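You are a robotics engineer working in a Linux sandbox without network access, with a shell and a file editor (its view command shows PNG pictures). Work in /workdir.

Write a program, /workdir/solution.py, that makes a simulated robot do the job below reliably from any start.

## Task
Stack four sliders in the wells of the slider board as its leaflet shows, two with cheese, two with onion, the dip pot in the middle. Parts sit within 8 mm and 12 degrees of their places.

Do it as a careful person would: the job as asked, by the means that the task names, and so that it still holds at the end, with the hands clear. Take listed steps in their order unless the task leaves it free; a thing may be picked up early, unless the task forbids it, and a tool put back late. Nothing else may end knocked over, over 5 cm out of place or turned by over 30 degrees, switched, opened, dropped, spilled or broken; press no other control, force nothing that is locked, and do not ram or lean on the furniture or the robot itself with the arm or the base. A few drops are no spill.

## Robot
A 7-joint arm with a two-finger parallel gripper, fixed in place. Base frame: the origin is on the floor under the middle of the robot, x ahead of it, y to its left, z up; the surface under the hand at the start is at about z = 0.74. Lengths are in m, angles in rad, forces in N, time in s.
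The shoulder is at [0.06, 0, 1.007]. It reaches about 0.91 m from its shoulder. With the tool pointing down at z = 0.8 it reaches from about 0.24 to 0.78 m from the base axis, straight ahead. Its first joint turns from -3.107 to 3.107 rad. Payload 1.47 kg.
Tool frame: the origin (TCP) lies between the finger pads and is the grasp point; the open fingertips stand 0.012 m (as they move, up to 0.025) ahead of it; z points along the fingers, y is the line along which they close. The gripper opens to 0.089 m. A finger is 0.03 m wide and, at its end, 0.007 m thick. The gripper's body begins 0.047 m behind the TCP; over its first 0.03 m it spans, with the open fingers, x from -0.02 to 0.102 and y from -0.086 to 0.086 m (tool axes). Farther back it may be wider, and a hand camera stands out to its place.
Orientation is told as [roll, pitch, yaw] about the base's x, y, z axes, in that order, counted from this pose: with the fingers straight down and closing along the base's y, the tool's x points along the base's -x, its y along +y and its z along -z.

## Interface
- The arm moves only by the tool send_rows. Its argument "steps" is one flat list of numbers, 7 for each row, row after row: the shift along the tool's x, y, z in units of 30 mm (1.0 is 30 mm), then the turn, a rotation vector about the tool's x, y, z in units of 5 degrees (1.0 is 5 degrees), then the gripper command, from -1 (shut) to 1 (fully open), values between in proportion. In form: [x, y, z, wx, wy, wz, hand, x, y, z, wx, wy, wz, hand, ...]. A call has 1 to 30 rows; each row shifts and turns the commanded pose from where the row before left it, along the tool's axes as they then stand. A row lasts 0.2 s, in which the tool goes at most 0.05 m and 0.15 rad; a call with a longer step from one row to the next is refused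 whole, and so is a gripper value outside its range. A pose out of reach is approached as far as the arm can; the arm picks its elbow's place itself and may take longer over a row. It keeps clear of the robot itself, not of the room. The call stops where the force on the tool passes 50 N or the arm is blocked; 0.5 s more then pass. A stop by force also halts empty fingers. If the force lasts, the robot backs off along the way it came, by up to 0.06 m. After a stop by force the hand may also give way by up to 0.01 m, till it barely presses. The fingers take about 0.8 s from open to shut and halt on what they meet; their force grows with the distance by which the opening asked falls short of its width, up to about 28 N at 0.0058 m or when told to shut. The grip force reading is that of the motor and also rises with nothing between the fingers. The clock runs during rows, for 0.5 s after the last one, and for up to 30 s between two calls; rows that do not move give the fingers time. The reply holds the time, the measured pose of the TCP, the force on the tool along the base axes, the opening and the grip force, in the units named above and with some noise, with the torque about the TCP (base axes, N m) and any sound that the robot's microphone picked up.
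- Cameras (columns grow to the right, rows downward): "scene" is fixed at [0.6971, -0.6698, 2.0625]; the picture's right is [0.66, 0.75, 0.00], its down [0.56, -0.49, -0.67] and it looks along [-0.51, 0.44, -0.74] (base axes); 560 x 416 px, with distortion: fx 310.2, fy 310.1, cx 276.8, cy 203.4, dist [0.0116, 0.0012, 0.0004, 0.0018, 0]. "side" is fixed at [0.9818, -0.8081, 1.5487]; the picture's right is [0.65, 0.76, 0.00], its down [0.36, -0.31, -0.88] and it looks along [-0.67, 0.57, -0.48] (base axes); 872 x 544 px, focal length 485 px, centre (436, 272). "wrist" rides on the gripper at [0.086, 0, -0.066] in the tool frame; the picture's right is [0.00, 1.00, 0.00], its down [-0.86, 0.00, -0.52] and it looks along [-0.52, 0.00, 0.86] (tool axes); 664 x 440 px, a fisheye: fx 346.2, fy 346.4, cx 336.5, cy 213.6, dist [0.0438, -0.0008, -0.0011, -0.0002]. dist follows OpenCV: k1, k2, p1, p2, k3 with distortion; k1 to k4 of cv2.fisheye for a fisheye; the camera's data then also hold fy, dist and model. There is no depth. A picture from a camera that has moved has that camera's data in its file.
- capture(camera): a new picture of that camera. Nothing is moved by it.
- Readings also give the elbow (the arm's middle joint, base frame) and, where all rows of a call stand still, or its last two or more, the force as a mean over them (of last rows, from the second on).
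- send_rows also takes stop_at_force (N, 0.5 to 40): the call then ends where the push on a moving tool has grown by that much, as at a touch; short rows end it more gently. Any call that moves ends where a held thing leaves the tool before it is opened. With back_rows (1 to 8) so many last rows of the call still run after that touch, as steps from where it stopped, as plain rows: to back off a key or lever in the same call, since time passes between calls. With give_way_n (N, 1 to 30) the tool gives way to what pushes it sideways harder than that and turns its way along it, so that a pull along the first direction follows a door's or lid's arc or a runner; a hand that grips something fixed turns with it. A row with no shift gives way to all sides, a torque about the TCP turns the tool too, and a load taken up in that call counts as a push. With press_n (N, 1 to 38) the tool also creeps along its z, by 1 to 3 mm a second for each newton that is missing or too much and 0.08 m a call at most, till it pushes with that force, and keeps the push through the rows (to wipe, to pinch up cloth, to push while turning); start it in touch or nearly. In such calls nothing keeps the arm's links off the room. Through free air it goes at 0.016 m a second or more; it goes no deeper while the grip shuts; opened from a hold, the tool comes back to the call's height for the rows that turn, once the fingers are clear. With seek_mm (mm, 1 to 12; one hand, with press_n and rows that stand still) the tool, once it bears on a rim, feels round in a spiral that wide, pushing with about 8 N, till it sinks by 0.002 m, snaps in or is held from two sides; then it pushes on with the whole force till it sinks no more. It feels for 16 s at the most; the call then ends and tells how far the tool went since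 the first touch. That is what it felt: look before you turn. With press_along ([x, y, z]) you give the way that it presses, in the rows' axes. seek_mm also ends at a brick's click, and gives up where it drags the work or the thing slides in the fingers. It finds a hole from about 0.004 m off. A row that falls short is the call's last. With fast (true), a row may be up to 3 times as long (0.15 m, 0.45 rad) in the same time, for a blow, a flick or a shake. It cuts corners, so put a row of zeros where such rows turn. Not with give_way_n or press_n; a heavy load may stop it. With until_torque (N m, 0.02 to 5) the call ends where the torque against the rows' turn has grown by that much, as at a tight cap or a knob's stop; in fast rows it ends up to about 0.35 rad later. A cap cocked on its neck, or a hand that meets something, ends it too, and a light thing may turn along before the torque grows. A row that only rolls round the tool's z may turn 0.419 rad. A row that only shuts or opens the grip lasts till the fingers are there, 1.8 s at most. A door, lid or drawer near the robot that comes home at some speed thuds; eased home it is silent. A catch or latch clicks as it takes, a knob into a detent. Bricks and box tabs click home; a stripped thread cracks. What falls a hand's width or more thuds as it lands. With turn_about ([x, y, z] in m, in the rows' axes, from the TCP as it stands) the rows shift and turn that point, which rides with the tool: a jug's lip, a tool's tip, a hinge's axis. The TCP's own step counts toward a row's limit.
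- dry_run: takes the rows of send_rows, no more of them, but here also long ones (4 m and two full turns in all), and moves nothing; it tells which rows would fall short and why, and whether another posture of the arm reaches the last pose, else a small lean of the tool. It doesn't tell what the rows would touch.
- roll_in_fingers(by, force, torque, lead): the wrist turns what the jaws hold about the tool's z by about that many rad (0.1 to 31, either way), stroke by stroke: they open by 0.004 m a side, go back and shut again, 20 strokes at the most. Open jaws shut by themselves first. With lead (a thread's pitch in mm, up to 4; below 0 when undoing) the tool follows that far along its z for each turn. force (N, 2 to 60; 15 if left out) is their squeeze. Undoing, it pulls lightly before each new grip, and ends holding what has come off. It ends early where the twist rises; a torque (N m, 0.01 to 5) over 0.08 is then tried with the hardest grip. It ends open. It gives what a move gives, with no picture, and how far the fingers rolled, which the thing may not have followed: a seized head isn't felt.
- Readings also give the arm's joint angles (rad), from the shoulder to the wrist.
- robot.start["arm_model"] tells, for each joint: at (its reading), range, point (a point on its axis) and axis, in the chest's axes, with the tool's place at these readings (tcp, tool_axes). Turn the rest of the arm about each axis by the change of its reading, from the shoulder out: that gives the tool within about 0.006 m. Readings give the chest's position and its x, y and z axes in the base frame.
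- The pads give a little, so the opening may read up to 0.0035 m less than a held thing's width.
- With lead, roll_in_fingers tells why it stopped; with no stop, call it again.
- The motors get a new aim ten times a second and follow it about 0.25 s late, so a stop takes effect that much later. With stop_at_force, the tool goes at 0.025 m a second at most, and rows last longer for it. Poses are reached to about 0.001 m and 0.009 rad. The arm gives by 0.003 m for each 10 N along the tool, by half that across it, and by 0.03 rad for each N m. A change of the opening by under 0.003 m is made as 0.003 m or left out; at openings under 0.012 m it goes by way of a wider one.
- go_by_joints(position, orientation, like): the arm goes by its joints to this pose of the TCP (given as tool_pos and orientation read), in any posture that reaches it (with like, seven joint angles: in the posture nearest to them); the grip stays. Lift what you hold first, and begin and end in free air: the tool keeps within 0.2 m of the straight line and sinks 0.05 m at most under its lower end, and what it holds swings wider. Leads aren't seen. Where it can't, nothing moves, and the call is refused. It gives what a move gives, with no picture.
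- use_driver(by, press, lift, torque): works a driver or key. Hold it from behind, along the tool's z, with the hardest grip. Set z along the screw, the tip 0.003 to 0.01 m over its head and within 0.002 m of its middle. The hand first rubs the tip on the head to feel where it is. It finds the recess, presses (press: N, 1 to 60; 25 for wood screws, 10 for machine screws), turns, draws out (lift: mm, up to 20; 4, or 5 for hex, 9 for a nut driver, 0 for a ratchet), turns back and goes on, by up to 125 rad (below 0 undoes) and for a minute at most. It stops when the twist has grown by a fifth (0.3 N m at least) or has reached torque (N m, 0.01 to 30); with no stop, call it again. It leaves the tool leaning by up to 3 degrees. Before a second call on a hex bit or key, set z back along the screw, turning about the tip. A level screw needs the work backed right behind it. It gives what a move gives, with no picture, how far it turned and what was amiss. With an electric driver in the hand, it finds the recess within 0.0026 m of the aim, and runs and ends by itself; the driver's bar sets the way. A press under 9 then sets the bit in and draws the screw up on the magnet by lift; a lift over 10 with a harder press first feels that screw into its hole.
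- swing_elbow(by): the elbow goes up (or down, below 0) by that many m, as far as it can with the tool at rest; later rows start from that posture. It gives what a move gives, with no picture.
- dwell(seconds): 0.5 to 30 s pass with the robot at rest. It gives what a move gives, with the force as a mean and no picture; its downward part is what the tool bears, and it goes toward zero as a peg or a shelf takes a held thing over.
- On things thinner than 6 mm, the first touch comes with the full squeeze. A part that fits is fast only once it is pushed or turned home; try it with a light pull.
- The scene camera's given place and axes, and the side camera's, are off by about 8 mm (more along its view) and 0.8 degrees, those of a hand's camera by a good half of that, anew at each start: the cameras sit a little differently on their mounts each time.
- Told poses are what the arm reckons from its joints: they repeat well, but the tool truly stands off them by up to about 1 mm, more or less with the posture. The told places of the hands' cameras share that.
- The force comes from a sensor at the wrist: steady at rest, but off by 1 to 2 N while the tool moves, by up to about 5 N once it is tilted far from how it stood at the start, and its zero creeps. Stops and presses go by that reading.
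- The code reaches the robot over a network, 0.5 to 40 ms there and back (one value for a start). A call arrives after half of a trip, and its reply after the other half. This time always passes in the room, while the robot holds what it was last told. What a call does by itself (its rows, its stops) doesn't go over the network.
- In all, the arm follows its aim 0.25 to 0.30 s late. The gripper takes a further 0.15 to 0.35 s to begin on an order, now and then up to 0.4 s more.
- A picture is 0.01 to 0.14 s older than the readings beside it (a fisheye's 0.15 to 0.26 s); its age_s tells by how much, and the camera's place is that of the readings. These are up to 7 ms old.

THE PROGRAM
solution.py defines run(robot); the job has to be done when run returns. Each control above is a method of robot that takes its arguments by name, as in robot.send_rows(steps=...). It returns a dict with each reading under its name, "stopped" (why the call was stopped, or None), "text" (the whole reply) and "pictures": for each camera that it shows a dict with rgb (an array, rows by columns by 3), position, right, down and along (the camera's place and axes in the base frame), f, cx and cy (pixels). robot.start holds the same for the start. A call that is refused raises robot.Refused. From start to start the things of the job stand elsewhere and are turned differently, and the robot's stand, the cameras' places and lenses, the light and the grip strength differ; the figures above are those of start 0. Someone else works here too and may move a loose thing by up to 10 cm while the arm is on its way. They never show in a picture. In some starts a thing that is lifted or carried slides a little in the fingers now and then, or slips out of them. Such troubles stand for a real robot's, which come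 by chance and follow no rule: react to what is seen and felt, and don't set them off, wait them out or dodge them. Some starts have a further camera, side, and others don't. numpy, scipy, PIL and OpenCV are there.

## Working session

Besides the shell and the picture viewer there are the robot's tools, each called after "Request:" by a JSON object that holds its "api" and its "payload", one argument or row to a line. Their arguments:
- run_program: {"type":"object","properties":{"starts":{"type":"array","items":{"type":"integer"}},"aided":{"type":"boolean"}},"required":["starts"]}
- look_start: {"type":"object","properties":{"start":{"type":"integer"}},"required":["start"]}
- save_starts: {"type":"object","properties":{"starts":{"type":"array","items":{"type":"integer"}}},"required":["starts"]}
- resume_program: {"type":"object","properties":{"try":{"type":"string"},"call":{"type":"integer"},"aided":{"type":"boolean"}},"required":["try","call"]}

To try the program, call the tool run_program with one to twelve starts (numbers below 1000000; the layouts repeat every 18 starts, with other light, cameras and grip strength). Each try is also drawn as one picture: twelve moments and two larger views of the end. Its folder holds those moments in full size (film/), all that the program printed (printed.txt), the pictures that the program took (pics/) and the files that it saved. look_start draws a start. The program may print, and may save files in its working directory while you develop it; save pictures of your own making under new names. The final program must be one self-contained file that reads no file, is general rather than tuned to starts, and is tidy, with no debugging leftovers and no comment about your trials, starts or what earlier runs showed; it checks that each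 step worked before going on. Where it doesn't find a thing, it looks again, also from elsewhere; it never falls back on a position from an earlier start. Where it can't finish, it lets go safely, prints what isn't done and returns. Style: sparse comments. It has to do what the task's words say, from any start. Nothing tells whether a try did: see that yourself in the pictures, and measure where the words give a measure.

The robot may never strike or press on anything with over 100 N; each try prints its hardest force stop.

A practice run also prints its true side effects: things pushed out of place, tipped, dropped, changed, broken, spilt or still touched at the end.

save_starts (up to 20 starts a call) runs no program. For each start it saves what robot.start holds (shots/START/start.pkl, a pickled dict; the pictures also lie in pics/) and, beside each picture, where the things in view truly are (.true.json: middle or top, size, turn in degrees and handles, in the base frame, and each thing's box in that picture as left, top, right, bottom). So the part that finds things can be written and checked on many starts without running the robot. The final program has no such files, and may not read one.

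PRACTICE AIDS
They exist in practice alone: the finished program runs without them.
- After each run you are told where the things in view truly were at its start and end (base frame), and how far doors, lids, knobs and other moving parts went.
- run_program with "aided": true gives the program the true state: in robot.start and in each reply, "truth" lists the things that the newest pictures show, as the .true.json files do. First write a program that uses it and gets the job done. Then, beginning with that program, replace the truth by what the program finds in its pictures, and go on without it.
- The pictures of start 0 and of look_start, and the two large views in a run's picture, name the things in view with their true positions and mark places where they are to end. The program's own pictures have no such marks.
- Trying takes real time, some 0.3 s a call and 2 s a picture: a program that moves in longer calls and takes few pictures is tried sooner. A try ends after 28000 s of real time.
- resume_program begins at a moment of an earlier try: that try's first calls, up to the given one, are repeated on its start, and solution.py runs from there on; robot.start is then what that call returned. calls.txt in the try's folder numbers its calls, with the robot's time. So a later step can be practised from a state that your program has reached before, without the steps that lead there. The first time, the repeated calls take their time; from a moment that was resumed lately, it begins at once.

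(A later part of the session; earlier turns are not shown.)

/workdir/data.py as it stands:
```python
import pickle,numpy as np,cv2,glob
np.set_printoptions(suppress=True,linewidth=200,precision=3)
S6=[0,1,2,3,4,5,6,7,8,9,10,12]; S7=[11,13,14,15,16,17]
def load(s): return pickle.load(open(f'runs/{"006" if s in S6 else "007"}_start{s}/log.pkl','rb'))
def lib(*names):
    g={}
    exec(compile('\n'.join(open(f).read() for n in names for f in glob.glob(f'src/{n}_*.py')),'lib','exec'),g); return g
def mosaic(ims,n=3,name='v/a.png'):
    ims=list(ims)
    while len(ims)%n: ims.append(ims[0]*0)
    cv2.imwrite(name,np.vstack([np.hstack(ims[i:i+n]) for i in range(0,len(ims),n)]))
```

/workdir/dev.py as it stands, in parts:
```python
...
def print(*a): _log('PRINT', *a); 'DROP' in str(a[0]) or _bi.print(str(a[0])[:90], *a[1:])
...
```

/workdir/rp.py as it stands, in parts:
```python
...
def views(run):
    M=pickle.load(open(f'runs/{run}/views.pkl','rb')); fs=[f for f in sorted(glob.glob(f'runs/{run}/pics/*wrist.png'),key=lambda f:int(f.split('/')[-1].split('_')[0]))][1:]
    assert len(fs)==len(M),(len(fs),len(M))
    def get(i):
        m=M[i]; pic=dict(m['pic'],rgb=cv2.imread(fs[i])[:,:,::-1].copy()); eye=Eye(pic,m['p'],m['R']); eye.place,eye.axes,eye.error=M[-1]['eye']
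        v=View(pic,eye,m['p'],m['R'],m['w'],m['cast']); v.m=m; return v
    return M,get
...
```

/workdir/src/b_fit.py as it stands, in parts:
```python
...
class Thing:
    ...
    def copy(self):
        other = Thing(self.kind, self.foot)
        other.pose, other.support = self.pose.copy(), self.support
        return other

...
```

```bash
cd /workdir && sed -n 1,290p src/e_job.py
```

```text
ORDER = ('pot', 'base', 'patty', 'onion', 'cheese', 'top')
NAMES = dict(pot='dip pot', base='bun base', patty='patty', onion='onion', cheese='cheese', top='bun top')
NAMES.update(dict.fromkeys(UPTURNED, 'upturned bun'))
# Wells count (away from the robot, to the left) from the middle of the board.
RECIPE = {
    (0, 0): ('pot',),
    (1, 1): ('base', 'patty', 'onion', 'top'),
    (1, -1): ('base', 'patty', 'onion', 'top'),
    (-1, 1): ('base', 'patty', 'cheese', 'top'),
    (-1, -1): ('base', 'patty', 'cheese', 'top'),
}
WELL_PITCH, WELL_FLOOR = 0.052, 0.012
# The opening to ask for, the opening that it gives on the part, and the fingertips' height over its foot.
GRIPS = {
    'pot': (0.0322, 0.035, 0.012),
    'base': (0.053, 0.0548, 0.006),
    'patty': (0.0525, 0.0544, 0.003),
    'onion': (0.046, 0.0477, -0.0015),
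    'cheese': (0.042, 0.0437, -0.001),
    'top': (0.053, 0.0548, 0.002),
    'upturned base': (0.053, 0.0548, 0.003),
    'upturned top': (0.053, 0.0548, 0.007),
}
PLAY = 0.014
STEEPEST = 0.68
# Where to look for parts, in the board's frame.
NEARBY = [(0.05, -0.24), (0.07, 0), (0.05, 0.22), (-0.16, 0.22), (-0.18, 0), (-0.16, -0.24)]
FARTHER = [(-0.2, -0.42), (-0.05, -0.36), (0.12, -0.36), (0.16, -0.12), (0.16, 0.12), (0.12, 0.34),
           (-0.05, 0.32), (-0.2, 0.36), (-0.22, 0.12), (-0.05, 0.1), (-0.05, -0.12), (-0.22, -0.14)]
HAND_CORNERS = np.array([[0.105, 0.03, -0.047], [0.105, -0.03, -0.047], [0.02, 0.086, -0.047], [0.02, -0.086, -0.047]])


class Job:
    def __init__(self, robot):
        self.robot, self.arm = robot, Arm(robot)
        self.eye = Eye(robot.start['pictures']['wrist'], self.arm.position, self.arm.rotation)
        self.cast = self.board = self.held = None
        self.levels = dict.fromkeys(RECIPE, 0)
        self.loose, self.vacated, self.attempts, self.tries = [], [], [], Counter()

    def look(self):
        self.arm.wait()
        picture = self.robot.capture(camera='wrist')['pictures']['wrist']
        return View(picture, self.eye, self.arm.position, self.arm.rotation, self.arm.width, self.cast)

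    def look_at(self, point, distance, twist=0.0):
        heading = azimuth(point)
        tilt = np.interp(np.hypot(*(point - SHOULDER)[:2]), [0.3, 0.55], [0, 0.42]) * np.cos(twist)
        for outward in np.arange(0, 0.7, 0.04):
            rotation = turn(-outward * unit(heading + np.pi / 2)) @ facing(heading + twist, tilt)
            position = point - rotation @ (self.eye.place + distance * self.eye.axes[:, 2])
            position[2] = max(position[2], TRAVEL)
            if within_reach(position, rotation):
                break
        else:
            return None
        if np.hypot(*(position - SHOULDER)[:2]) < 0.22:
            position[:2] = (SHOULDER + 0.22 * unit(heading))[:2]
        self.arm.open_to(WIDEST)
        try:
            self.arm.travel(position, rotation)
        except Setback as setback:
            print(f'Leaving out a view: {setback}.')
            return None
        return self.look()

    def looks(self, points, distance, twists=(0.0,)):
        views = [self.look_at(point, distance, twist) for point in points for twist in twists]
        return [view for view in views if view]

    def seat(self, well, level):
        height = WELL_FLOOR + sum(Thing(kind, [0, 0, 0]).height for kind in RECIPE[well][:level])
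        foot = self.board.world([*np.multiply(well, WELL_PITCH), height])
        return Thing(RECIPE[well][level], foot, self.board.pose[5])

    def placed(self):
        return [self.seat(well, level) for well in RECIPE for level in range(self.levels[well])]

    def missing(self):
        return [(kind, well) for kind in ORDER for well in RECIPE if kind in RECIPE[well][self.levels[well]:]]

    def find_board(self, eye=None):
        """Find the board, first where the room's camera suggests. Gives the views that it was fitted to."""
        hint = spot_board(View(self.robot.capture(camera='scene')['pictures']['scene']))
        points = [thing.foot for thing in (hint, self.board) if thing]
        points += [[0, 0, TABLE] + 0.55 * unit(azimuth(self.arm.position) + a) for a in (0, -0.7, 0.7, -1.4, 1.4)]
        for point in points:
            view = self.look_at(point, 0.38)
            board = view and spot_board(view)
            if not board:
                continue
            heading = self.board.pose[5] if any(self.levels.values()) else azimuth(board.foot)
            board.pose[5] = heading + wrap(board.pose[5] - heading, np.pi / 2)
            self.board, self.cast = board, view.cast
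            views = self.looks([board.top], 0.33) + self.looks([board.top], 0.235, (1.5, 0, -1.5))
            views = [view.without(self.placed()) for view in views]
            if not views:
                continue
            if eye:
                eye.error[:] = 0
            adjust([board], views, freedom('board', 0.02, 0.003), eye, (25, 15, 8, 5, 3, 2.5))
            if is_there(board, views):
                return views
        raise Setback('the board was not found')

    def prepare(self):
        """Calibrate the wrist camera on the board from all sides, and note the loose parts."""
        for _ in range(3):
            views, around = self.find_board(self.eye), self.survey(NEARBY, 0.35)
            adjust([self.board], views + around, freedom('board', 0.005, 0.003), self.eye, (8, 5, 3, 2.5))
            if self.board.support > 0.75:
                return self.take_stock(around)
        raise Setback('the camera could not be calibrated on the board')

    def view_board(self):
        for attempt in range(3):
            if attempt:
                self.find_board()
            view = self.look_at(self.board.top, 0.25)
            board = view and follow(self.board, view.without(self.placed() + self.loose), 0.002, height=0)
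            if board:
                self.board = board
                return view
        raise Setback('the board cannot be seen')

    def board_stays(self, view):
        """Whether each of the board's edges in view still has wood within it and none beyond."""
        view = view.without([*self.placed(), *self.loose, self.in_hand()])
        points, out, _ = self.board.outline(view)
        side_shows = ((view.camera()[0] - self.board.foot) @ self.board.rotation * out).sum(1) > self.board.radius
        bands = np.array([points - 0.004 * out, points + 0.005 * out - np.outer(side_shows, self.board.height * UP)])
        colours, seen = view.read(view.project(self.board.world(bands)))
        light, red, yellow = np.moveaxis(colours, -1, 0)
        wood = (red > 0.1 * light) & (red > yellow)
        wrong, seen = np.reshape([seen & (wood != [[True], [False]]), seen], (2, 8, -1)).sum(-1)
        return np.all(wrong <= 0.6 * seen + 2)

    def is_real(self, part):
        """No part lies within a stack; and behind the board stands the leaflet, with pictures of the parts."""
        if any(other.distance(part.middle) < 0 and part.top[2] < other.top[2] for other in self.placed()):
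            return False
        behind = (part.foot - self.board.foot) @ unit(self.board.pose[5]) > 0.13
        return not behind or (part.support > 0.76 and part.foot[2] < TABLE + 0.017)

    def take_stock(self, views):
        kinds = [kind for kind in ORDER if any(kind == other for other, _ in self.missing())]
        kinds = [kind for kind in UPTURNED if kinds and kind == f'upturned {kinds[0]}'] + kinds
        taken = self.placed() + [Thing('patty', self.seat(well, 0).foot) for well in RECIPE if not self.levels[well]]
        found = [part for part in find_parts(views, kinds, self.board)
                 if self.is_real(part) and not any(map(part.coincides, taken))]
        self.loose = [part for part in self.loose if not any(map(part.coincides, found))] + found

    def survey(self, spots, distance):
        return self.looks([self.board.world([*spot, 0]) for spot in spots], distance)

    def look_around(self, point):
        points = [[*point[:2], TABLE + 0.02] + side * unit(azimuth(point) + np.pi / 2) for side in (-0.06, 0.06)]
        self.take_stock(self.looks(points, 0.28))

    def supply(self, kind):
        """The loose parts of a kind; if none is known, look farther and farther."""
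        for search in (None, (NEARBY, 0.35), (FARTHER, 0.3), (NEARBY + FARTHER, 0.22)):
            if search:
                self.take_stock(self.survey(*search))
            parts = [part for part in self.loose if part.kind in (kind, f'upturned {kind}')]
            if parts:
                return parts
        raise Setback(f'no {NAMES[kind]} was found')

    def can_work(self, point, position, rotation):
        """Whether the tool, working on a point, is within its reach and clear of the leaflet behind the board."""
        if rotation[2, 0] < -0.02 or rotation[2, 2] > -np.cos(STEEPEST):
            return False
        ahead = unit(self.board.pose[5])
        wall = max(0.125, (point - self.board.foot) @ ahead + 0.05)
        corners = position + HAND_CORNERS @ rotation.T - self.board.foot
        return ((corners @ ahead - 0.577 * corners[:, 2]).max() < wall - 0.02 and within_reach(position, rotation)
                and within_reach(np.array([*position[:2], TRAVEL]), rotation))

    def grip_pose(self, part, grip):
        """The tool's pose on a part, from its rotation on a level one: the pads meet it near their lower corner."""
        _, width, height = GRIPS[part.kind]
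        tip, rotation = tip_length(width), part.tilt @ grip
        tips = np.array([[x, y, tip] for x in (-0.015, 0.015) for y in (-width / 2 - 0.007, width / 2 + 0.007)])
        offset = -grip @ [-np.clip(0.02 * grip[2, 0], -0.006, 0.006), 0, tip - 0.004]
        offset[2] = height - (tips @ grip[2]).min()
        position = part.foot + part.tilt @ offset
        sunk = self.board.foot[2] + 0.0007 - position[2] - (tips @ rotation[2]).min()
        return position + UP * max(sunk, 0), rotation

    def finger_gap(self, part, position, rotation):
        side, tip = part.radius + PLAY / 2, tip_length(GRIPS[part.kind][1])
        spots = [[x, sign * (side + y), tip - z] for x in (-0.015, 0, 0.015) for sign in (-1, 1)
                 for y, z in ((0, 0), (0.008, 0), (0.015, 0.01), (0.03, 0.04))]
        spots = position + np.vstack([spots, HAND_CORNERS]) @ rotation.T
        others = [other for other in (self.board, *self.placed(), *self.loose)
                  if not part.coincides(other) and other.peak > part.foot[2] + 0.003]
        return min([np.maximum(other.distance(spots), spots[:, 2] - other.peak).min() for other in others] + [1])

    def plan_grip(self, part, seat):
        """The grip with the most room, the least twist and the least tilt, and whether it can seat the part."""
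        radial, options = azimuth(part.foot), []
        headings = radial + np.radians(np.arange(-90, 91, 7.5))
        if part.kind == 'cheese':
            headings = radial + wrap(part.pose[5] - radial + np.array([0, np.pi / 2]), np.pi)
        for heading in headings:
            for tilt in np.radians(np.arange(-40, 80, 2) if part.lean else np.arange(0, 40, 2)):
                grip = facing(heading, tilt)
                position, rotation = self.grip_pose(part, grip)
                if not self.can_work(part.foot, position, rotation):
                    continue
                seats = self.can_work(seat.foot, *self.grip_pose(seat, facing(seat.pose[5], tilt)))
                if seats or part.lean:
                    cost = 0.5 * abs(heading - radial) + 2 * abs(tilt) + 25 * rotation[2, 1] ** 2 + 2 * (not seats)
                    cost += 400 * max(0.006 - self.finger_gap(part, position, rotation), 0)
                    cost += sum(1.5 * np.cos(heading - failed) ** 4 for place, failed in self.attempts
                                if np.linalg.norm(place - part.foot) < 0.01)
                    options.append((cost, grip, seats))
                if seats:
                    break
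        if not options:
            raise Setback(f'the {NAMES[part.kind]} is out of reach')
        return min(options, key=lambda option: option[0])[1:]

    def holding(self, kind):
        for _ in range(3):
            if self.arm.squeeze > 1 and abs(self.arm.width - GRIPS[kind][1]) < 0.0035:
                return True
            self.arm.wait()
        return False

    def hover(self, part, grip):
        position, rotation = self.grip_pose(part, grip)
        return position + part.tilt[:, 2] * (part.height + 0.008 - GRIPS[part.kind][2]), rotation

    def approach(self, part, seat):
        """Look at the part from above, then from close by; if it leans otherwise than thought, plan anew."""
        views, planned, close = [], None, False
        self.arm.open_to(2 * part.radius + PLAY)
        for _ in range(7):
            if planned is None or np.linalg.norm(part.pose[3:5] - planned.pose[3:5]) > 0.07:
                (grip, seats), planned, close = self.plan_grip(part, seat), part, False
                self.arm.travel(*self.hover(part, grip))
            elif close:
                return part, grip, seats
            else:
                close = True
                if stopped := self.arm.move(*self.hover(part, grip), step=0.005, touch=4):
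                    self.attempts.append((part.foot, yaw_of(grip @ FLIP)))
                    raise Setback(f'the arm was held up ({stopped})')
            views.append(self.look())
            seen = follow(part, views[-1], 0.008 if close else 0.015)
            if seen is None:
                raise Setback(f'the {NAMES[part.kind]} is no longer where it was seen')
            part = settle_pose(seen, views, 0.004)
            if part.kind == 'cheese':
                grip = about_z(wrap(part.pose[5] - yaw_of(grip @ FLIP), np.pi / 2)) @ grip
        raise Setback(f'it is unclear how the {NAMES[part.kind]} lies')

    def grasp(self, part, grip):
        arm, name = self.arm, NAMES[part.kind]
        self.attempts.append((part.foot, yaw_of(grip @ FLIP)))
        above, rotation = self.hover(part, grip)
        if np.linalg.norm(arm.position - above) > 0.0015:
            arm.go(above, rotation)
        position, rotation = self.grip_pose(part, grip)
        if arm.move(position, rotation, step=0.003, touch=3.5) and arm.position[2] > position[2] + 0.003:
            raise Setback(f'the fingers met something beside the {name}')
        arm.close(GRIPS[part.kind][0])
        if not self.holding(part.kind):
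            raise Setback(f'the {name} was not gripped')
        self.keep(part)

    def pick(self, part, seat):
        part, grip, seats = self.approach(part, seat)
        self.grasp(part, grip)
        if not part.lean and part.foot[2] < TABLE + 0.012 and self.board.distance(part.foot) > 0:
            self.vacated.append(part.foot)
        if not seats:
            raise Setback(f'the {NAMES[part.kind]} leans too far and has to be set down first')

    def keep(self, part):
        self.held = part, self.arm.position, self.arm.rotation

    def in_hand(self, position=None, rotation=None):
        """The held part's pose with the tool as it stands, or at another pose."""
        part, pivot, axes = self.held
        if position is None:
```

```bash
cd /workdir && sed -n 290,530p src/e_job.py; cat dev.py
```

```text
        if position is None:
            position, rotation = self.arm.position, self.arm.rotation
        return part.moved(rotation @ axes.T, pivot, position)

    def bring(self, foot, rotation, **options):
        """Take the held part's foot to a point. Tells whether a touch stopped it."""
        part = self.held[0]
        for _ in range(3):
            position = foot - self.in_hand(np.zeros(3), rotation).foot
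            stopped = self.arm.move(position, rotation, **options)
            if not self.holding(part.kind):
                raise Setback(f'the {NAMES[part.kind]} slipped out of the fingers')
            if not stopped and np.linalg.norm(self.arm.position - position) < 0.008:
                return False
            if stopped and options.get('touch') and 'left the tool' not in stopped:
                return True
            if 'left the tool' not in (stopped or ''):
                break
        raise Setback(f'the arm was held up ({stopped})')

    def upright(self, seat):
        """The tool's rotation that holds the part level and square with the board."""
        part = self.in_hand()
        rotation = self.arm.rotation
        if part.lean > 0.04:
            rotation = turn([*-part.pose[3:5], 0]) @ rotation
        spin = seat.pose[5] - yaw_of(rotation @ FLIP)
        if part.kind == 'cheese':
            spin += wrap(seat.pose[5] - part.pose[5] - spin, np.pi / 2)
        return about_z(spin) @ rotation

    def carry(self, goal, rotation):
        part = self.in_hand()
        path = np.linspace(part.foot, goal, 30)
        below = [other.peak for other in (self.board, *self.placed(), *self.loose)
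                 if other.distance(path).min() < 0.06]
        height = max(part.foot[2], goal[2], *below) + 0.016 + part.radius * part.lean
        self.bring(np.array([*part.foot[:2], height]), self.arm.rotation, step=0.015)
        self.bring(np.array([*goal[:2], height]), rotation, step=0.025)

    def measure_hold(self, view):
        """See whether the part sits as it was gripped, or has slid along or across the fingers."""
        guesses = []
        for axis, doubt in ((None, 0), (2, 0.08), (0, 0.18)):
            part = self.in_hand()
            if axis is not None:
                slide_onto(part, view, 0.01, axes=[self.arm.rotation[:, axis]])
            adjust([part], [view], freedom(part.kind, 0.001, 0.001), widths=(4, 3, 2.5))
            guesses.append((part.support - doubt, part))
        best = max(guesses, key=lambda guess: guess[0])[1]
        if best.support > 0.4:
            self.keep(best)

    def place(self, well):
        level = self.levels[well]
        seat = self.seat(well, level)
        name = NAMES[seat.kind]
        self.carry(seat.foot, self.upright(seat))
        self.bring(seat.foot + 0.014 * UP, self.arm.rotation, step=0.004, touch=3)
        for nudge in ((0, 0), (0, 0), (1, 0), (-1, 0), (0, 1), (0, -1)):
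            view = self.look()
            self.measure_hold(view)
            if self.tries[well, level] < 4 and not self.board_stays(view):
                raise Setback('the board is no longer where it was seen')
            foot, rotation = seat.foot + seat.rotation[:, :2] @ nudge * 0.0015, self.upright(seat)
            self.bring(foot + 0.0075 * UP, rotation, step=0.003, touch=3)
            if not self.bring(foot - 0.012 * UP, rotation, step=0.001, touch=2.5):
                raise Setback(f'nothing was felt under the {name}')
            if level > 0 or self.in_hand().foot[2] < foot[2] + 0.003:
                break
            self.bring(self.in_hand().foot + 0.008 * UP, rotation, step=0.004)
        else:
            raise Setback(f'the {name} does not go into its well')
        if self.in_hand().foot[2] > foot[2] + 0.008:
            raise Setback(f'something lies where the {name} belongs')
        self.let_go()
        self.levels[well] += 1

    def let_go(self):
        self.arm.release(2 * self.held[0].radius + PLAY)
        self.held = None
        self.arm.rise()

    def set_down(self):
        """Lower the held part till it touches, and let go. Gives the part as it then lies."""
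        self.arm.move(self.arm.position - UP * (self.in_hand().foot[2] - TABLE + 0.005), step=0.002, touch=2.5)
        part = self.in_hand()
        self.let_go()
        return part

    def free_places(self):
        part = self.in_hand()
        places = sorted(self.vacated, key=lambda foot: np.linalg.norm(foot - part.foot))
        places += [self.seat(well, 0).foot for well in RECIPE if not self.levels[well]]
        return [foot for foot in places if all(other.distance(foot) > part.radius + 0.01 for other in self.loose)]

    def resting_place(self, places):
        """One of these places for the held part, and the tool's rotation that rights it as far as it can."""
        part = self.in_hand()
        for share in np.linspace(1, 0, 11):
            righted = turn([*-share * part.pose[3:5], 0]) @ self.arm.rotation
            for foot in places:
                rotation = about_z(azimuth(foot) - yaw_of(righted @ FLIP)) @ righted
                if self.can_work(foot, foot - self.in_hand(np.zeros(3), rotation).foot, rotation):
                    return foot, rotation
        raise Setback('there is no free place')

    def lane(self, foot):
        """How well the hand can lie low between a place and the robot, and its best heading for that."""
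        options = []
        for side in (-0.3, 0.3):
            points = np.linspace(foot, foot - 0.16 * unit(azimuth(foot) + np.array([0, side])), 9)
            room = min(other.distance(points).min() - 0.04 * (other.peak > TABLE + 0.035)
                       for other in (self.board, *self.placed(), *self.loose))
            if room > 0.03 and 0.46 < np.hypot(*(foot - SHOULDER)[:2]) < 0.68:
                score = min(room, 0.07) - 3 * abs(foot[2] - TABLE) - 0.1 * self.board.distance(points).max()
                options.append((score, azimuth(foot) + side + np.pi))
        return max(options, default=None)

    def turn_over(self):
        """Grip the bun anew with the tool leaning one way, swing it to the other, and let the bun tip upright."""
        arm = self.arm
        foot, rotation = self.resting_place(sorted(filter(self.lane, self.free_places()), key=self.lane, reverse=True))
        self.carry(foot, rotation)
        part = self.set_down()
        part, grip, above = Thing(part.kind, part.foot), facing(self.lane(foot)[1], -0.8), np.array([*foot[:2], TRAVEL])
        arm.travel(*self.hover(part, grip))
        arm.go(*self.hover(part, grip), step=0.005, touch=5)
        self.grasp(part, grip)
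        arm.rise()
        arm.unwind(above)
        arm.go(above, facing(azimuth(foot), 1.18))
        arm.go(part.foot + 0.037 * UP, step=0.005, touch=8)
        self.let_go()
        arm.go(above, facing(azimuth(foot), 0))
        self.look_around(foot)

    def make_safe(self):
        """Set down what is held and lift the hand. Tells where to look for the part."""
        arm = self.arm
        if self.held and self.holding(self.held[0].kind):
            try:
                self.carry(*self.resting_place(self.free_places()))
            except Setback:
                pass
            self.set_down()
        elif arm.squeeze > 0.8:
            arm.release(arm.width + 0.01)
        self.held = None
        point = arm.position + 0.02 * arm.rotation[:, 2]
        arm.rise()
        return point

    def sits(self, well, level, view):
        seat = self.seat(well, level)
        part = follow(seat, view, 0.01, height=0.001, lean=0.03)
        slack = 1 if self.tries[well, level] < 3 else 1.4
        return (part and np.linalg.norm(part.foot - seat.foot) < 0.0045 * slack and part.lean < 0.11 * slack
                and abs(part.pose[5] - seat.pose[5]) < 0.11 * slack)

    def covered(self, thing):
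        return any(part.foot[2] > thing.top[2] - 0.6 * thing.height and thing.distance(part.foot) < 0.8 * part.radius
                   for part in self.loose)

    def inspect(self):
        """Check the board and the uppermost part in each well; what is out of place counts as loose again."""
        view = self.view_board()
        for well, level in self.levels.items():
            fallen = [part for part in self.loose
                      if 0 < level < len(RECIPE[well]) and self.seat(well, level).coincides(part)]
            if fallen and self.sits(well, level, view):
                self.loose.remove(fallen[0])
                self.levels[well] += 1
            elif level and not self.covered(seat := self.seat(well, level - 1)):
                if self.sits(well, level - 1, view) or any(
                        self.sits(well, level - 1, other) for other in self.looks([seat.top], 0.22, (0, 1.0))):
                    continue
                self.levels[well] -= 1
                self.look_around(seat.top)
                if self.covered(seat) and not any(map(seat.coincides, self.loose)):
                    self.levels[well] += 1

    def choose(self):
        """The next well and its part: a part that has strayed onto the board, else the well farthest from any."""
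        kind = self.missing()[0][0]
        parts = self.supply(kind)
        parts = [part for part in parts if not self.covered(part)] or parts
        strays = [part for part in parts if self.board.distance(part.foot) < 0.015]
        parts, choices = strays or [part for part in parts if part.kind == kind] or parts, []
        for well in [well for other, well in self.missing() if other == kind]:
            gaps = [np.hypot(*(part.foot - self.seat(well, self.levels[well]).foot)[:2]) for part in parts]
            choices.append((min(gaps), well, parts[np.argmin(gaps)]))
        choices.sort(key=lambda choice: choice[0])
        return choices[0 if strays else -1][1:]

    def recover(self):
        for last in (False, False, True):
            try:
                self.look_around(self.make_safe())
                return self.inspect()
            except Setback:
                if last:
                    raise

    def work(self):
        self.prepare()
        while self.missing():
            well, part = self.choose()
            self.tries[well, self.levels[well]] += 1
            if self.tries[well, self.levels[well]] > 10:
                raise Setback(f'the {NAMES[part.kind]} could not be placed')
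            self.loose.remove(part)
            try:
                self.pick(part, self.seat(well, self.levels[well]))
                if part.kind in UPTURNED:
                    self.turn_over()
                else:
                    self.place(well)
                self.inspect()
            except Setback as setback:
                print(f'Trying again: {setback}.')
                self.recover()


def run(robot):
    job = Job(robot)
    try:
        job.work()
        job.arm.rise(TRAVEL + 0.06)
    except (Setback, robot.Refused) as setback:
        print(f'Stopping: {setback}.')
        try:
            job.make_safe()
        except (Setback, robot.Refused) as further:
            print(f'The hand may not be clear: {further}.')
    missing = Counter(NAMES[kind] for kind, _ in job.missing())
    if missing:
        print('Not done:', ', '.join(f'{count} x {name}' for name, count in missing.items()))
    else:
        print('Done: four sliders and the dip pot are on the board.')


import pickle as _pk, time as _tm, traceback as _tb, builtins as _bi
_LOG = open('trace.txt', 'w'); _VIEWS = []; _ST = {'truth': None, 'time': 0, 'n': 0}
_K = {'dip pot': 'pot', 'bun base': 'base', 'grilled patty': 'patty', 'cheese square': 'cheese', 'onion slice': 'onion', 'bun top': 'top', 'slider board': 'board'}
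def _log(*a): _bi.print('%6.1f' % _ST['time'], *a, file=_LOG); _LOG.flush()
def print(*a): _log('PRINT', *a); 'DROP' in str(a[0]) or _bi.print(str(a[0])[:90], *a[1:])
def _cmp(t):
    if t is None: return 'None'
    s = '%s %s lean %.1f sup %.2f' % (t.kind, np.round(t.foot * 1000, 1).tolist(), np.degrees(t.lean), t.support)
    T = [x for x in _ST['truth'] or [] if _K.get(x['name']) == t.kind]
    if T:
        x = min(T, key=lambda x: np.linalg.norm(x['centre'] - t.foot)); d = (t.world([0, 0, t.height / 2]) - x['centre']) * 1000
        s += ' ERR %s tilt %s' % (np.round(d, 1).tolist(), x['tilt'])
        if t.kind in SQUARE: s += ' dyaw %.1f' % np.degrees(wrap(t.pose[5] - np.radians(x['yaw']), np.pi / 2))
    return s
_note = Arm.note
def note(self, r):
    out = _note(self, r); _ST['time'] = r['time']; _ST['n'] += 1
    if r.get('truth'): _ST['truth'] = r['truth']
    _log('   .', _ST['n'], r['tool_pos'], r['orientation'], 'F', r['contact_force'], 'w', r['grip_width'], r['gripper_force'], 'q', ' '.join('%.1f' % q for q in r['joint angles']), (out or '')[:70]); return out
Arm.note = note
_unw = Arm.unwind
def _unwind(self, p): _log('UNWIND', self.joints); _unw(self, p)
Arm.unwind = _unwind
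_look = Job.look
def look(self):
    v = _look(self); _ST['n'] += 1
    _VIEWS.append(dict(pic={k: x for k, x in v.picture.items() if k != 'rgb'}, p=v.position, R=v.rotation, w=self.arm.width, truth=_ST['truth'], eye=(self.eye.place, self.eye.axes, self.eye.error.copy()), cast=self.cast,
                       board=self.board and self.board.pose.copy(), levels=dict(self.levels), held=self.held and (self.held[0].kind, self.in_hand().pose), loose=[(t.kind, t.pose.copy()) for t in self.loose]))
    _log('PIC', len(_VIEWS) - 1); return v
Job.look = look
def _wrapf(name):
    f = globals()[name]
    def g(*a, **k):
        r = f(*a, **k)
        if name == 'follow' or _ST.get('pick'): _log(name, _cmp(r) if r else 'None ' + _cmp(a[0]))
        return r
    globals()[name] = g
_wrapf('follow'); _wrapf('settle_pose')
def _wrapm(name, before=None, after=None):
    f = getattr(Job, name)
    def g(self, *a, **k):
        if before: before(self, *a)
        try: r = f(self, *a, **k)
        finally:
            if name == 'pick': _ST['pick'] = False
        if after: after(self, r, *a)
        return r
    setattr(Job, name, g)
_wrapm('pick', lambda s, p, seat: (_ST.update(pick=True), _log('PICK', _cmp(p))), lambda s, r, *a: _log('GRIPPED', s.arm.width, s.arm.squeeze))
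def _plog(s, r, p, seat):
    pos, R = s.grip_pose(p, r[0])
    _log('PLAN twist %.0f tilt %.0f rel %.0f roll %.0f seats %s gap %.1f' % (np.degrees(twist_of(p.foot, R)), np.degrees(np.arcsin(R[2, 0])), np.degrees(np.arcsin(r[0][2, 0])), np.degrees(np.arcsin(R[2, 1])), r[1], 1000 * s.finger_gap(p, pos, R)))
_wrapm('plan_grip', None, _plog)
_wrapm('turn_over', lambda s: _log('TURNAT'))
_wrapm('resting_place', None, lambda s, r, *a: _log('REST', r[0].round(3), 'lean %.0f' % np.degrees(s.in_hand(np.zeros(3), r[1]).lean)))
_wrapm('measure_hold', lambda s, v: _log('HOLD0', _cmp(s.in_hand())), lambda s, r, v: _log('HOLD1', _cmp(s.in_hand())))
_wrapm('let_go', lambda s: _log('LETGO', _cmp(s.in_hand())))
_wrapm('place', lambda s, w: _log('PLACE', w, _cmp(s.seat(w, s.levels[w]))), lambda s, r, w: _log('PLACED', w, _cmp(s.seat(w, s.levels[w] - 1))))
_wrapm('prepare', None, lambda s, r: _log('CALIB', _cmp(s.board), np.round(s.eye.error * 1000, 1)))
_wrapm('find_board', None, lambda s, r, *a: _log('BOARD', _cmp(s.board), np.round(s.eye.error * 1000, 1)))
_wrapm('take_stock', None, lambda s, r, v: [_log('STOCK', _cmp(t)) for t in s.loose])
_wrapm('sits', None, lambda s, r, w, l, v: r or _log('NOTSIT', w, l))
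_run = run
def run(robot):
    t0 = _tm.process_time()
    try: _run(robot)
    except Exception: _log(_tb.format_exc()); raise
    finally: _log('CPU', _tm.process_time() - t0); _pk.dump(_VIEWS, open('views.pkl', 'wb'))
_init = Job.__init__
def _resume_init(self, robot):
    _init(self, robot); _ST['truth'] = robot.start.get('truth')
    T = robot.start.get('truth') or []
    if robot.start['time'] > 1 and T:
        b = [x for x in T if x['name'] == 'slider board'][0]; c = np.array(b['centre'])
        self.board = Thing('board', [*c[:2], TABLE], azimuth(c) + wrap(np.radians(b['yaw']) - azimuth(c), np.pi / 2))
        for w in RECIPE:
            for l in range(len(RECIPE[w])):
                s = self.seat(w, l)
                if any(_K.get(x['name']) == s.kind and np.linalg.norm(x['centre'] - s.world([0, 0, s.height / 2])) < 0.005 for x in T): self.levels[w] = l + 1
        if self.levels[-1, -1] >= 3 or self.levels[-1, 1] >= 3: self.levels[1, 1] = max(self.levels[1, 1], 3); self.levels[1, -1] = max(self.levels[1, -1], 3)
        _log('RESUME', self.levels); self.vacated = [np.array(p) for p in _VAC]
Job.__init__ = _resume_init
_work = Job.work
def _short_work(self):
    if self.robot.start['time'] > 1:
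        n = len(self.missing()); m = self.missing
        def choose(c=self.choose):
            if n - len(m()) >= 1 and not any(self.board.distance(p.foot) < 0 for p in self.loose) or sum(self.tries.values()) >= 2: raise Setback('DEV END')
            return c()
        self.choose = choose
    _work(self)
if True: Job.work = _short_work
_DROP = float('DROPRATE'); _rng = np.random.default_rng()
_place = Job.place
def _dropping_place(self, well):
    part = self.in_hand(); seat = self.seat(well, self.levels[well]); n = self.tries[well, self.levels[well]]
    if n == 1 and _rng.random() < (_DROP if part.kind != 'pot' else min(2 * _DROP, 1)):
        path = np.linspace(part.foot, seat.foot, 200); d = self.board.distance(path)
        u = _rng.random()
        k = np.argmin(abs(d - _rng.uniform(-0.005, 0.9 * part.radius))) if u < 0.4 else _rng.integers(0, 200) if u < 0.7 else _rng.integers(0, 90)
        below = [o.peak for o in (self.board, *self.placed(), *self.loose) if o.distance(path).min() < 0.06]
        h = max(part.foot[2], seat.foot[2], *below) + 0.016
        self.bring(np.array([*part.foot[:2], h]), self.arm.rotation, step=0.015)
        self.bring(np.array([*path[k, :2], h]), self.arm.rotation, step=0.025)
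        _log('DROP', part.kind, path[k].round(3), 'd %.0f' % (1000 * d[k]), 'h %.3f' % h)
        self.arm.release(self.arm.width + 0.007)
        raise Setback('DROP')
    _place(self, well)
if _DROP: Job.place = _dropping_place
_FLIPPED = set()
def _flipping_place(self, well):
    kind = self.held[0].kind; left = sum(k == kind for k, _ in self.missing())
    if kind not in _FLIPPED and (kind, left) in (('base', 1), ('top', 4)):
        _FLIPPED.add(kind); _log('DROP flip', kind); self.turn_over(); raise Setback('DROP')
    _place(self, well)
if _DROP < 0: Job.place = _flipping_place
```

```bash
cd /workdir && cat mo.py; cat rp.py; for r in 049_start7 049_start12 049_start13 037_start6; do echo == $r; grep -E "PIC|PRINT|DROP|PICK|GRIPPED" runs/$r/trace.txt | sed -n 9,24p; done; ls runs/049_start7 runs/049_start7/pics | head -40
```

```text
from rp import *
import sys
run,pics=sys.argv[1].split(':'); M,get=views(run)
ims=[get(int(i)).picture['rgb'][:,:,::-1].copy() for i in pics.split(',')]
mosaic(ims,int(sys.argv[2]) if len(sys.argv)>2 else 3)
from data import *
G=lib('a','b','c','d','e'); globals().update(G)
def views(run):
    M=pickle.load(open(f'runs/{run}/views.pkl','rb')); fs=[f for f in sorted(glob.glob(f'runs/{run}/pics/*wrist.png'),key=lambda f:int(f.split('/')[-1].split('_')[0]))][1:]
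    assert len(fs)==len(M),(len(fs),len(M))
    def get(i):
        m=M[i]; pic=dict(m['pic'],rgb=cv2.imread(fs[i])[:,:,::-1].copy()); eye=Eye(pic,m['p'],m['R']); eye.place,eye.axes,eye.error=M[-1]['eye']
        v=View(pic,eye,m['p'],m['R'],m['w'],m['cast']); v.m=m; return v
    return M,get
def mk(kind,pose): t=Thing(kind,[0,0,0]); t.pose[:]=pose; return t
def draw(v,things=(),txt='',k=1):
    im=v.picture['rgb'][:,:,::-1].copy(); im[v.free==0]=im[v.free==0]//2+np.uint8([60,0,0]); im=cv2.resize(im,None,fx=k,fy=k,interpolation=cv2.INTER_CUBIC)
    for t in things:
        P,px,n,w,seen=find_edges(t,v,2.5); q=v.project(t.world(P))
        for a,b,ww,s in zip(q,px,w,seen):
            if s: cv2.circle(im,tuple(np.round((a+.5)*k-.5).astype(int)),1,(0,255,0) if ww*np.exp(-(np.linalg.norm(a-b)/2)**2)>.5 else (0,0,255),-1)
    cv2.putText(im,txt,(4,16),0,0.55,(0,255,0),1); return im
def job(m):
    j=Job.__new__(Job); j.board=mk('board',m['board']); j.levels=m['levels']; j.loose=[mk(*x) for x in m['loose']]; return j
== 049_start7
  34.7 PIC 8
  37.4 PIC 9
  40.5 PIC 10
  40.5 PICK pot [288.7, 372.7, 741.0] lean 0.0 sup 0.97 ERR [-0.3, -0.3, 1.0] tilt 0
  55.8 PIC 11
  60.7 PIC 12
  67.6 GRIPPED 0.0344 5.6
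  73.3 PRINT Trying again: the dip pot slipped out of the fingers.
  80.0 PIC 13
  82.2 PIC 14
  88.5 PIC 15
  91.6 PIC 16
  94.5 PIC 17
  98.2 PIC 18
 101.9 PIC 19
 104.6 PIC 20
== 049_start12
  35.1 PIC 8
  37.9 PIC 9
  40.8 PIC 10
  40.8 PICK pot [251.0, 410.6, 739.3] lean 0.0 sup 0.94 ERR [-1.0, -0.4, -0.7] tilt 0
  52.8 PIC 11
  57.7 PIC 12
  65.8 GRIPPED 0.0357 9.3
  67.9 DROP pot [0.266 0.449 0.743] d 13 h 0.772
  70.3 PRINT Trying again: DROP.
  77.0 PIC 13
  79.9 PIC 14
  86.2 PIC 15
  89.3 PIC 16
  92.1 PIC 17
  94.9 PIC 18
  98.5 PIC 19
== 049_start13
  40.2 PIC 8
  43.1 PIC 9
  46.5 PIC 10
  46.5 PICK pot [271.6, 295.4, 739.8] lean 0.0 sup 0.99 ERR [-0.4, 0.4, -0.2] tilt 0
  61.5 PIC 11
  66.3 PIC 12
  75.9 GRIPPED 0.0355 10.4
  79.1 DROP pot [0.303 0.352 0.744] d 13 h 0.772
  81.2 PRINT Trying again: DROP.
  88.0 PIC 13
  90.4 PIC 14
  96.2 PIC 15
  99.2 PIC 16
 102.1 PIC 17
 105.7 PIC 18
 108.3 PIC 19
== 037_start6
  39.6 PIC 8
  42.4 PIC 9
  46.2 PIC 10
  46.2 PICK pot [214.7, 383.1, 739.1] lean 0.0 sup 0.95 ERR [-0.3, 0.1, -0.9] tilt 0
  58.8 PIC 11
  63.7 PIC 12
  72.0 GRIPPED 0.0355 10.0
  74.7 DROP pot [0.277 0.453 0.745] d 8 h 0.773
  76.9 PRINT Trying again: DROP.
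  84.1 PIC 13
  86.4 PIC 14
  91.8 PIC 15
  94.8 PIC 16
  98.5 PIC 17
 102.2 PIC 18
 105.2 PIC 19
runs/049_start7:
calls.txt
film
film.png
pics
printed.txt
solution.py
trace.txt
views.pkl

runs/049_start7/pics:
000_scene.json
000_scene.png
000_side.json
000_side.png
000_wrist.json
000_wrist.png
001_scene.json
001_scene.png
005_wrist.json
005_wrist.png
008_wrist.json
008_wrist.png
012_wrist.json
012_wrist.png
016_wrist.json
016_wrist.png
019_wrist.json
019_wrist.png
023_wrist.json
023_wrist.png
026_wrist.json
026_wrist.png
030_wrist.json
030_wrist.png
033_wrist.json
033_wrist.png
037_wrist.json
037_wrist.png
040_wrist.json
```

```bash
cd /workdir && cat > mm.py <<'E'
from rp import *
import sys
ims=[]
for a in sys.argv[2:]:
    run,pics=a.split(':'); M,get=views(run)
    ims+=[get(int(i)).picture['rgb'][:,:,::-1].copy() for i in pics.split(',')]
mosaic(ims,int(sys.argv[1]))
E
python mm.py 2 049_start7:13,14 049_start12:13,14 049_start13:13,14 037_start6:13,14; grep -h "dip pot" runs/049_start7/printed.txt runs/049_start12/printed.txt | head; cat data.py; python - <<'E'
import pickle
for r in ('049_start7','049_start12','049_start13','037_start6'):
    M=pickle.load(open(f'runs/{r}/views.pkl','rb'))
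    print(r,[x for x in M[14]['truth'] if x['name']=='dip pot'], M[14]['board'].round(3))
E
```

```text
Trying again: the dip pot slipped out of the fingers.
Stopping: no dip pot was found.
Not done: 1 x dip pot, 4 x bun base, 4 x patty, 2 x onion, 2 x cheese, 4 x bun top
Stopping: no dip pot was found.
Not done: 1 x dip pot, 4 x bun base, 4 x patty, 2 x onion, 2 x cheese, 4 x bun top
import pickle,numpy as np,cv2,glob
np.set_printoptions(suppress=True,linewidth=200,precision=3)
S6=[0,1,2,3,4,5,6,7,8,9,10,12]; S7=[11,13,14,15,16,17]
def load(s): return pickle.load(open(f'runs/{"006" if s in S6 else "007"}_start{s}/log.pkl','rb'))
def lib(*names):
    g={}
    exec(compile('\n'.join(open(f).read() for n in names for f in glob.glob(f'src/{n}_*.py')),'lib','exec'),g); return g
def mosaic(ims,n=3,name='v/a.png'):
    ims=list(ims)
    while len(ims)%n: ims.append(ims[0]*0)
    cv2.imwrite(name,np.vstack([np.hstack(ims[i:i+n]) for i in range(0,len(ims),n)]))
049_start7 [{'name': 'dip pot', 'centre': [0.289, 0.389, 0.757], 'size': [0.036, 0.036, 0.03], 'yaw': 134.0, 'tilt': 85, 'foot_top_z': [0.732, 0.782]}] [0.373 0.5   0.741 0.    0.    0.669]
049_start12 [{'name': 'dip pot', 'centre': [0.237, 0.436, 0.757], 'size': [0.036, 0.036, 0.03], 'yaw': 135.0, 'tilt': 85, 'foot_top_z': [0.731, 0.784]}] [0.307 0.556 0.739 0.    0.    0.749]
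049_start13 [{'name': 'dip pot', 'centre': [0.276, 0.323, 0.757], 'size': [0.036, 0.036, 0.03], 'yaw': 135.0, 'tilt': 85, 'foot_top_z': [0.738, 0.777]}] [0.354 0.45  0.739 0.    0.    0.731]
037_start6 [{'name': 'dip pot', 'centre': [0.249, 0.438, 0.757], 'size': [0.036, 0.036, 0.03], 'yaw': -62.0, 'tilt': 85, 'foot_top_z': [0.735, 0.78]}] [0.344 0.529 0.74  0.    0.    0.6  ]
```

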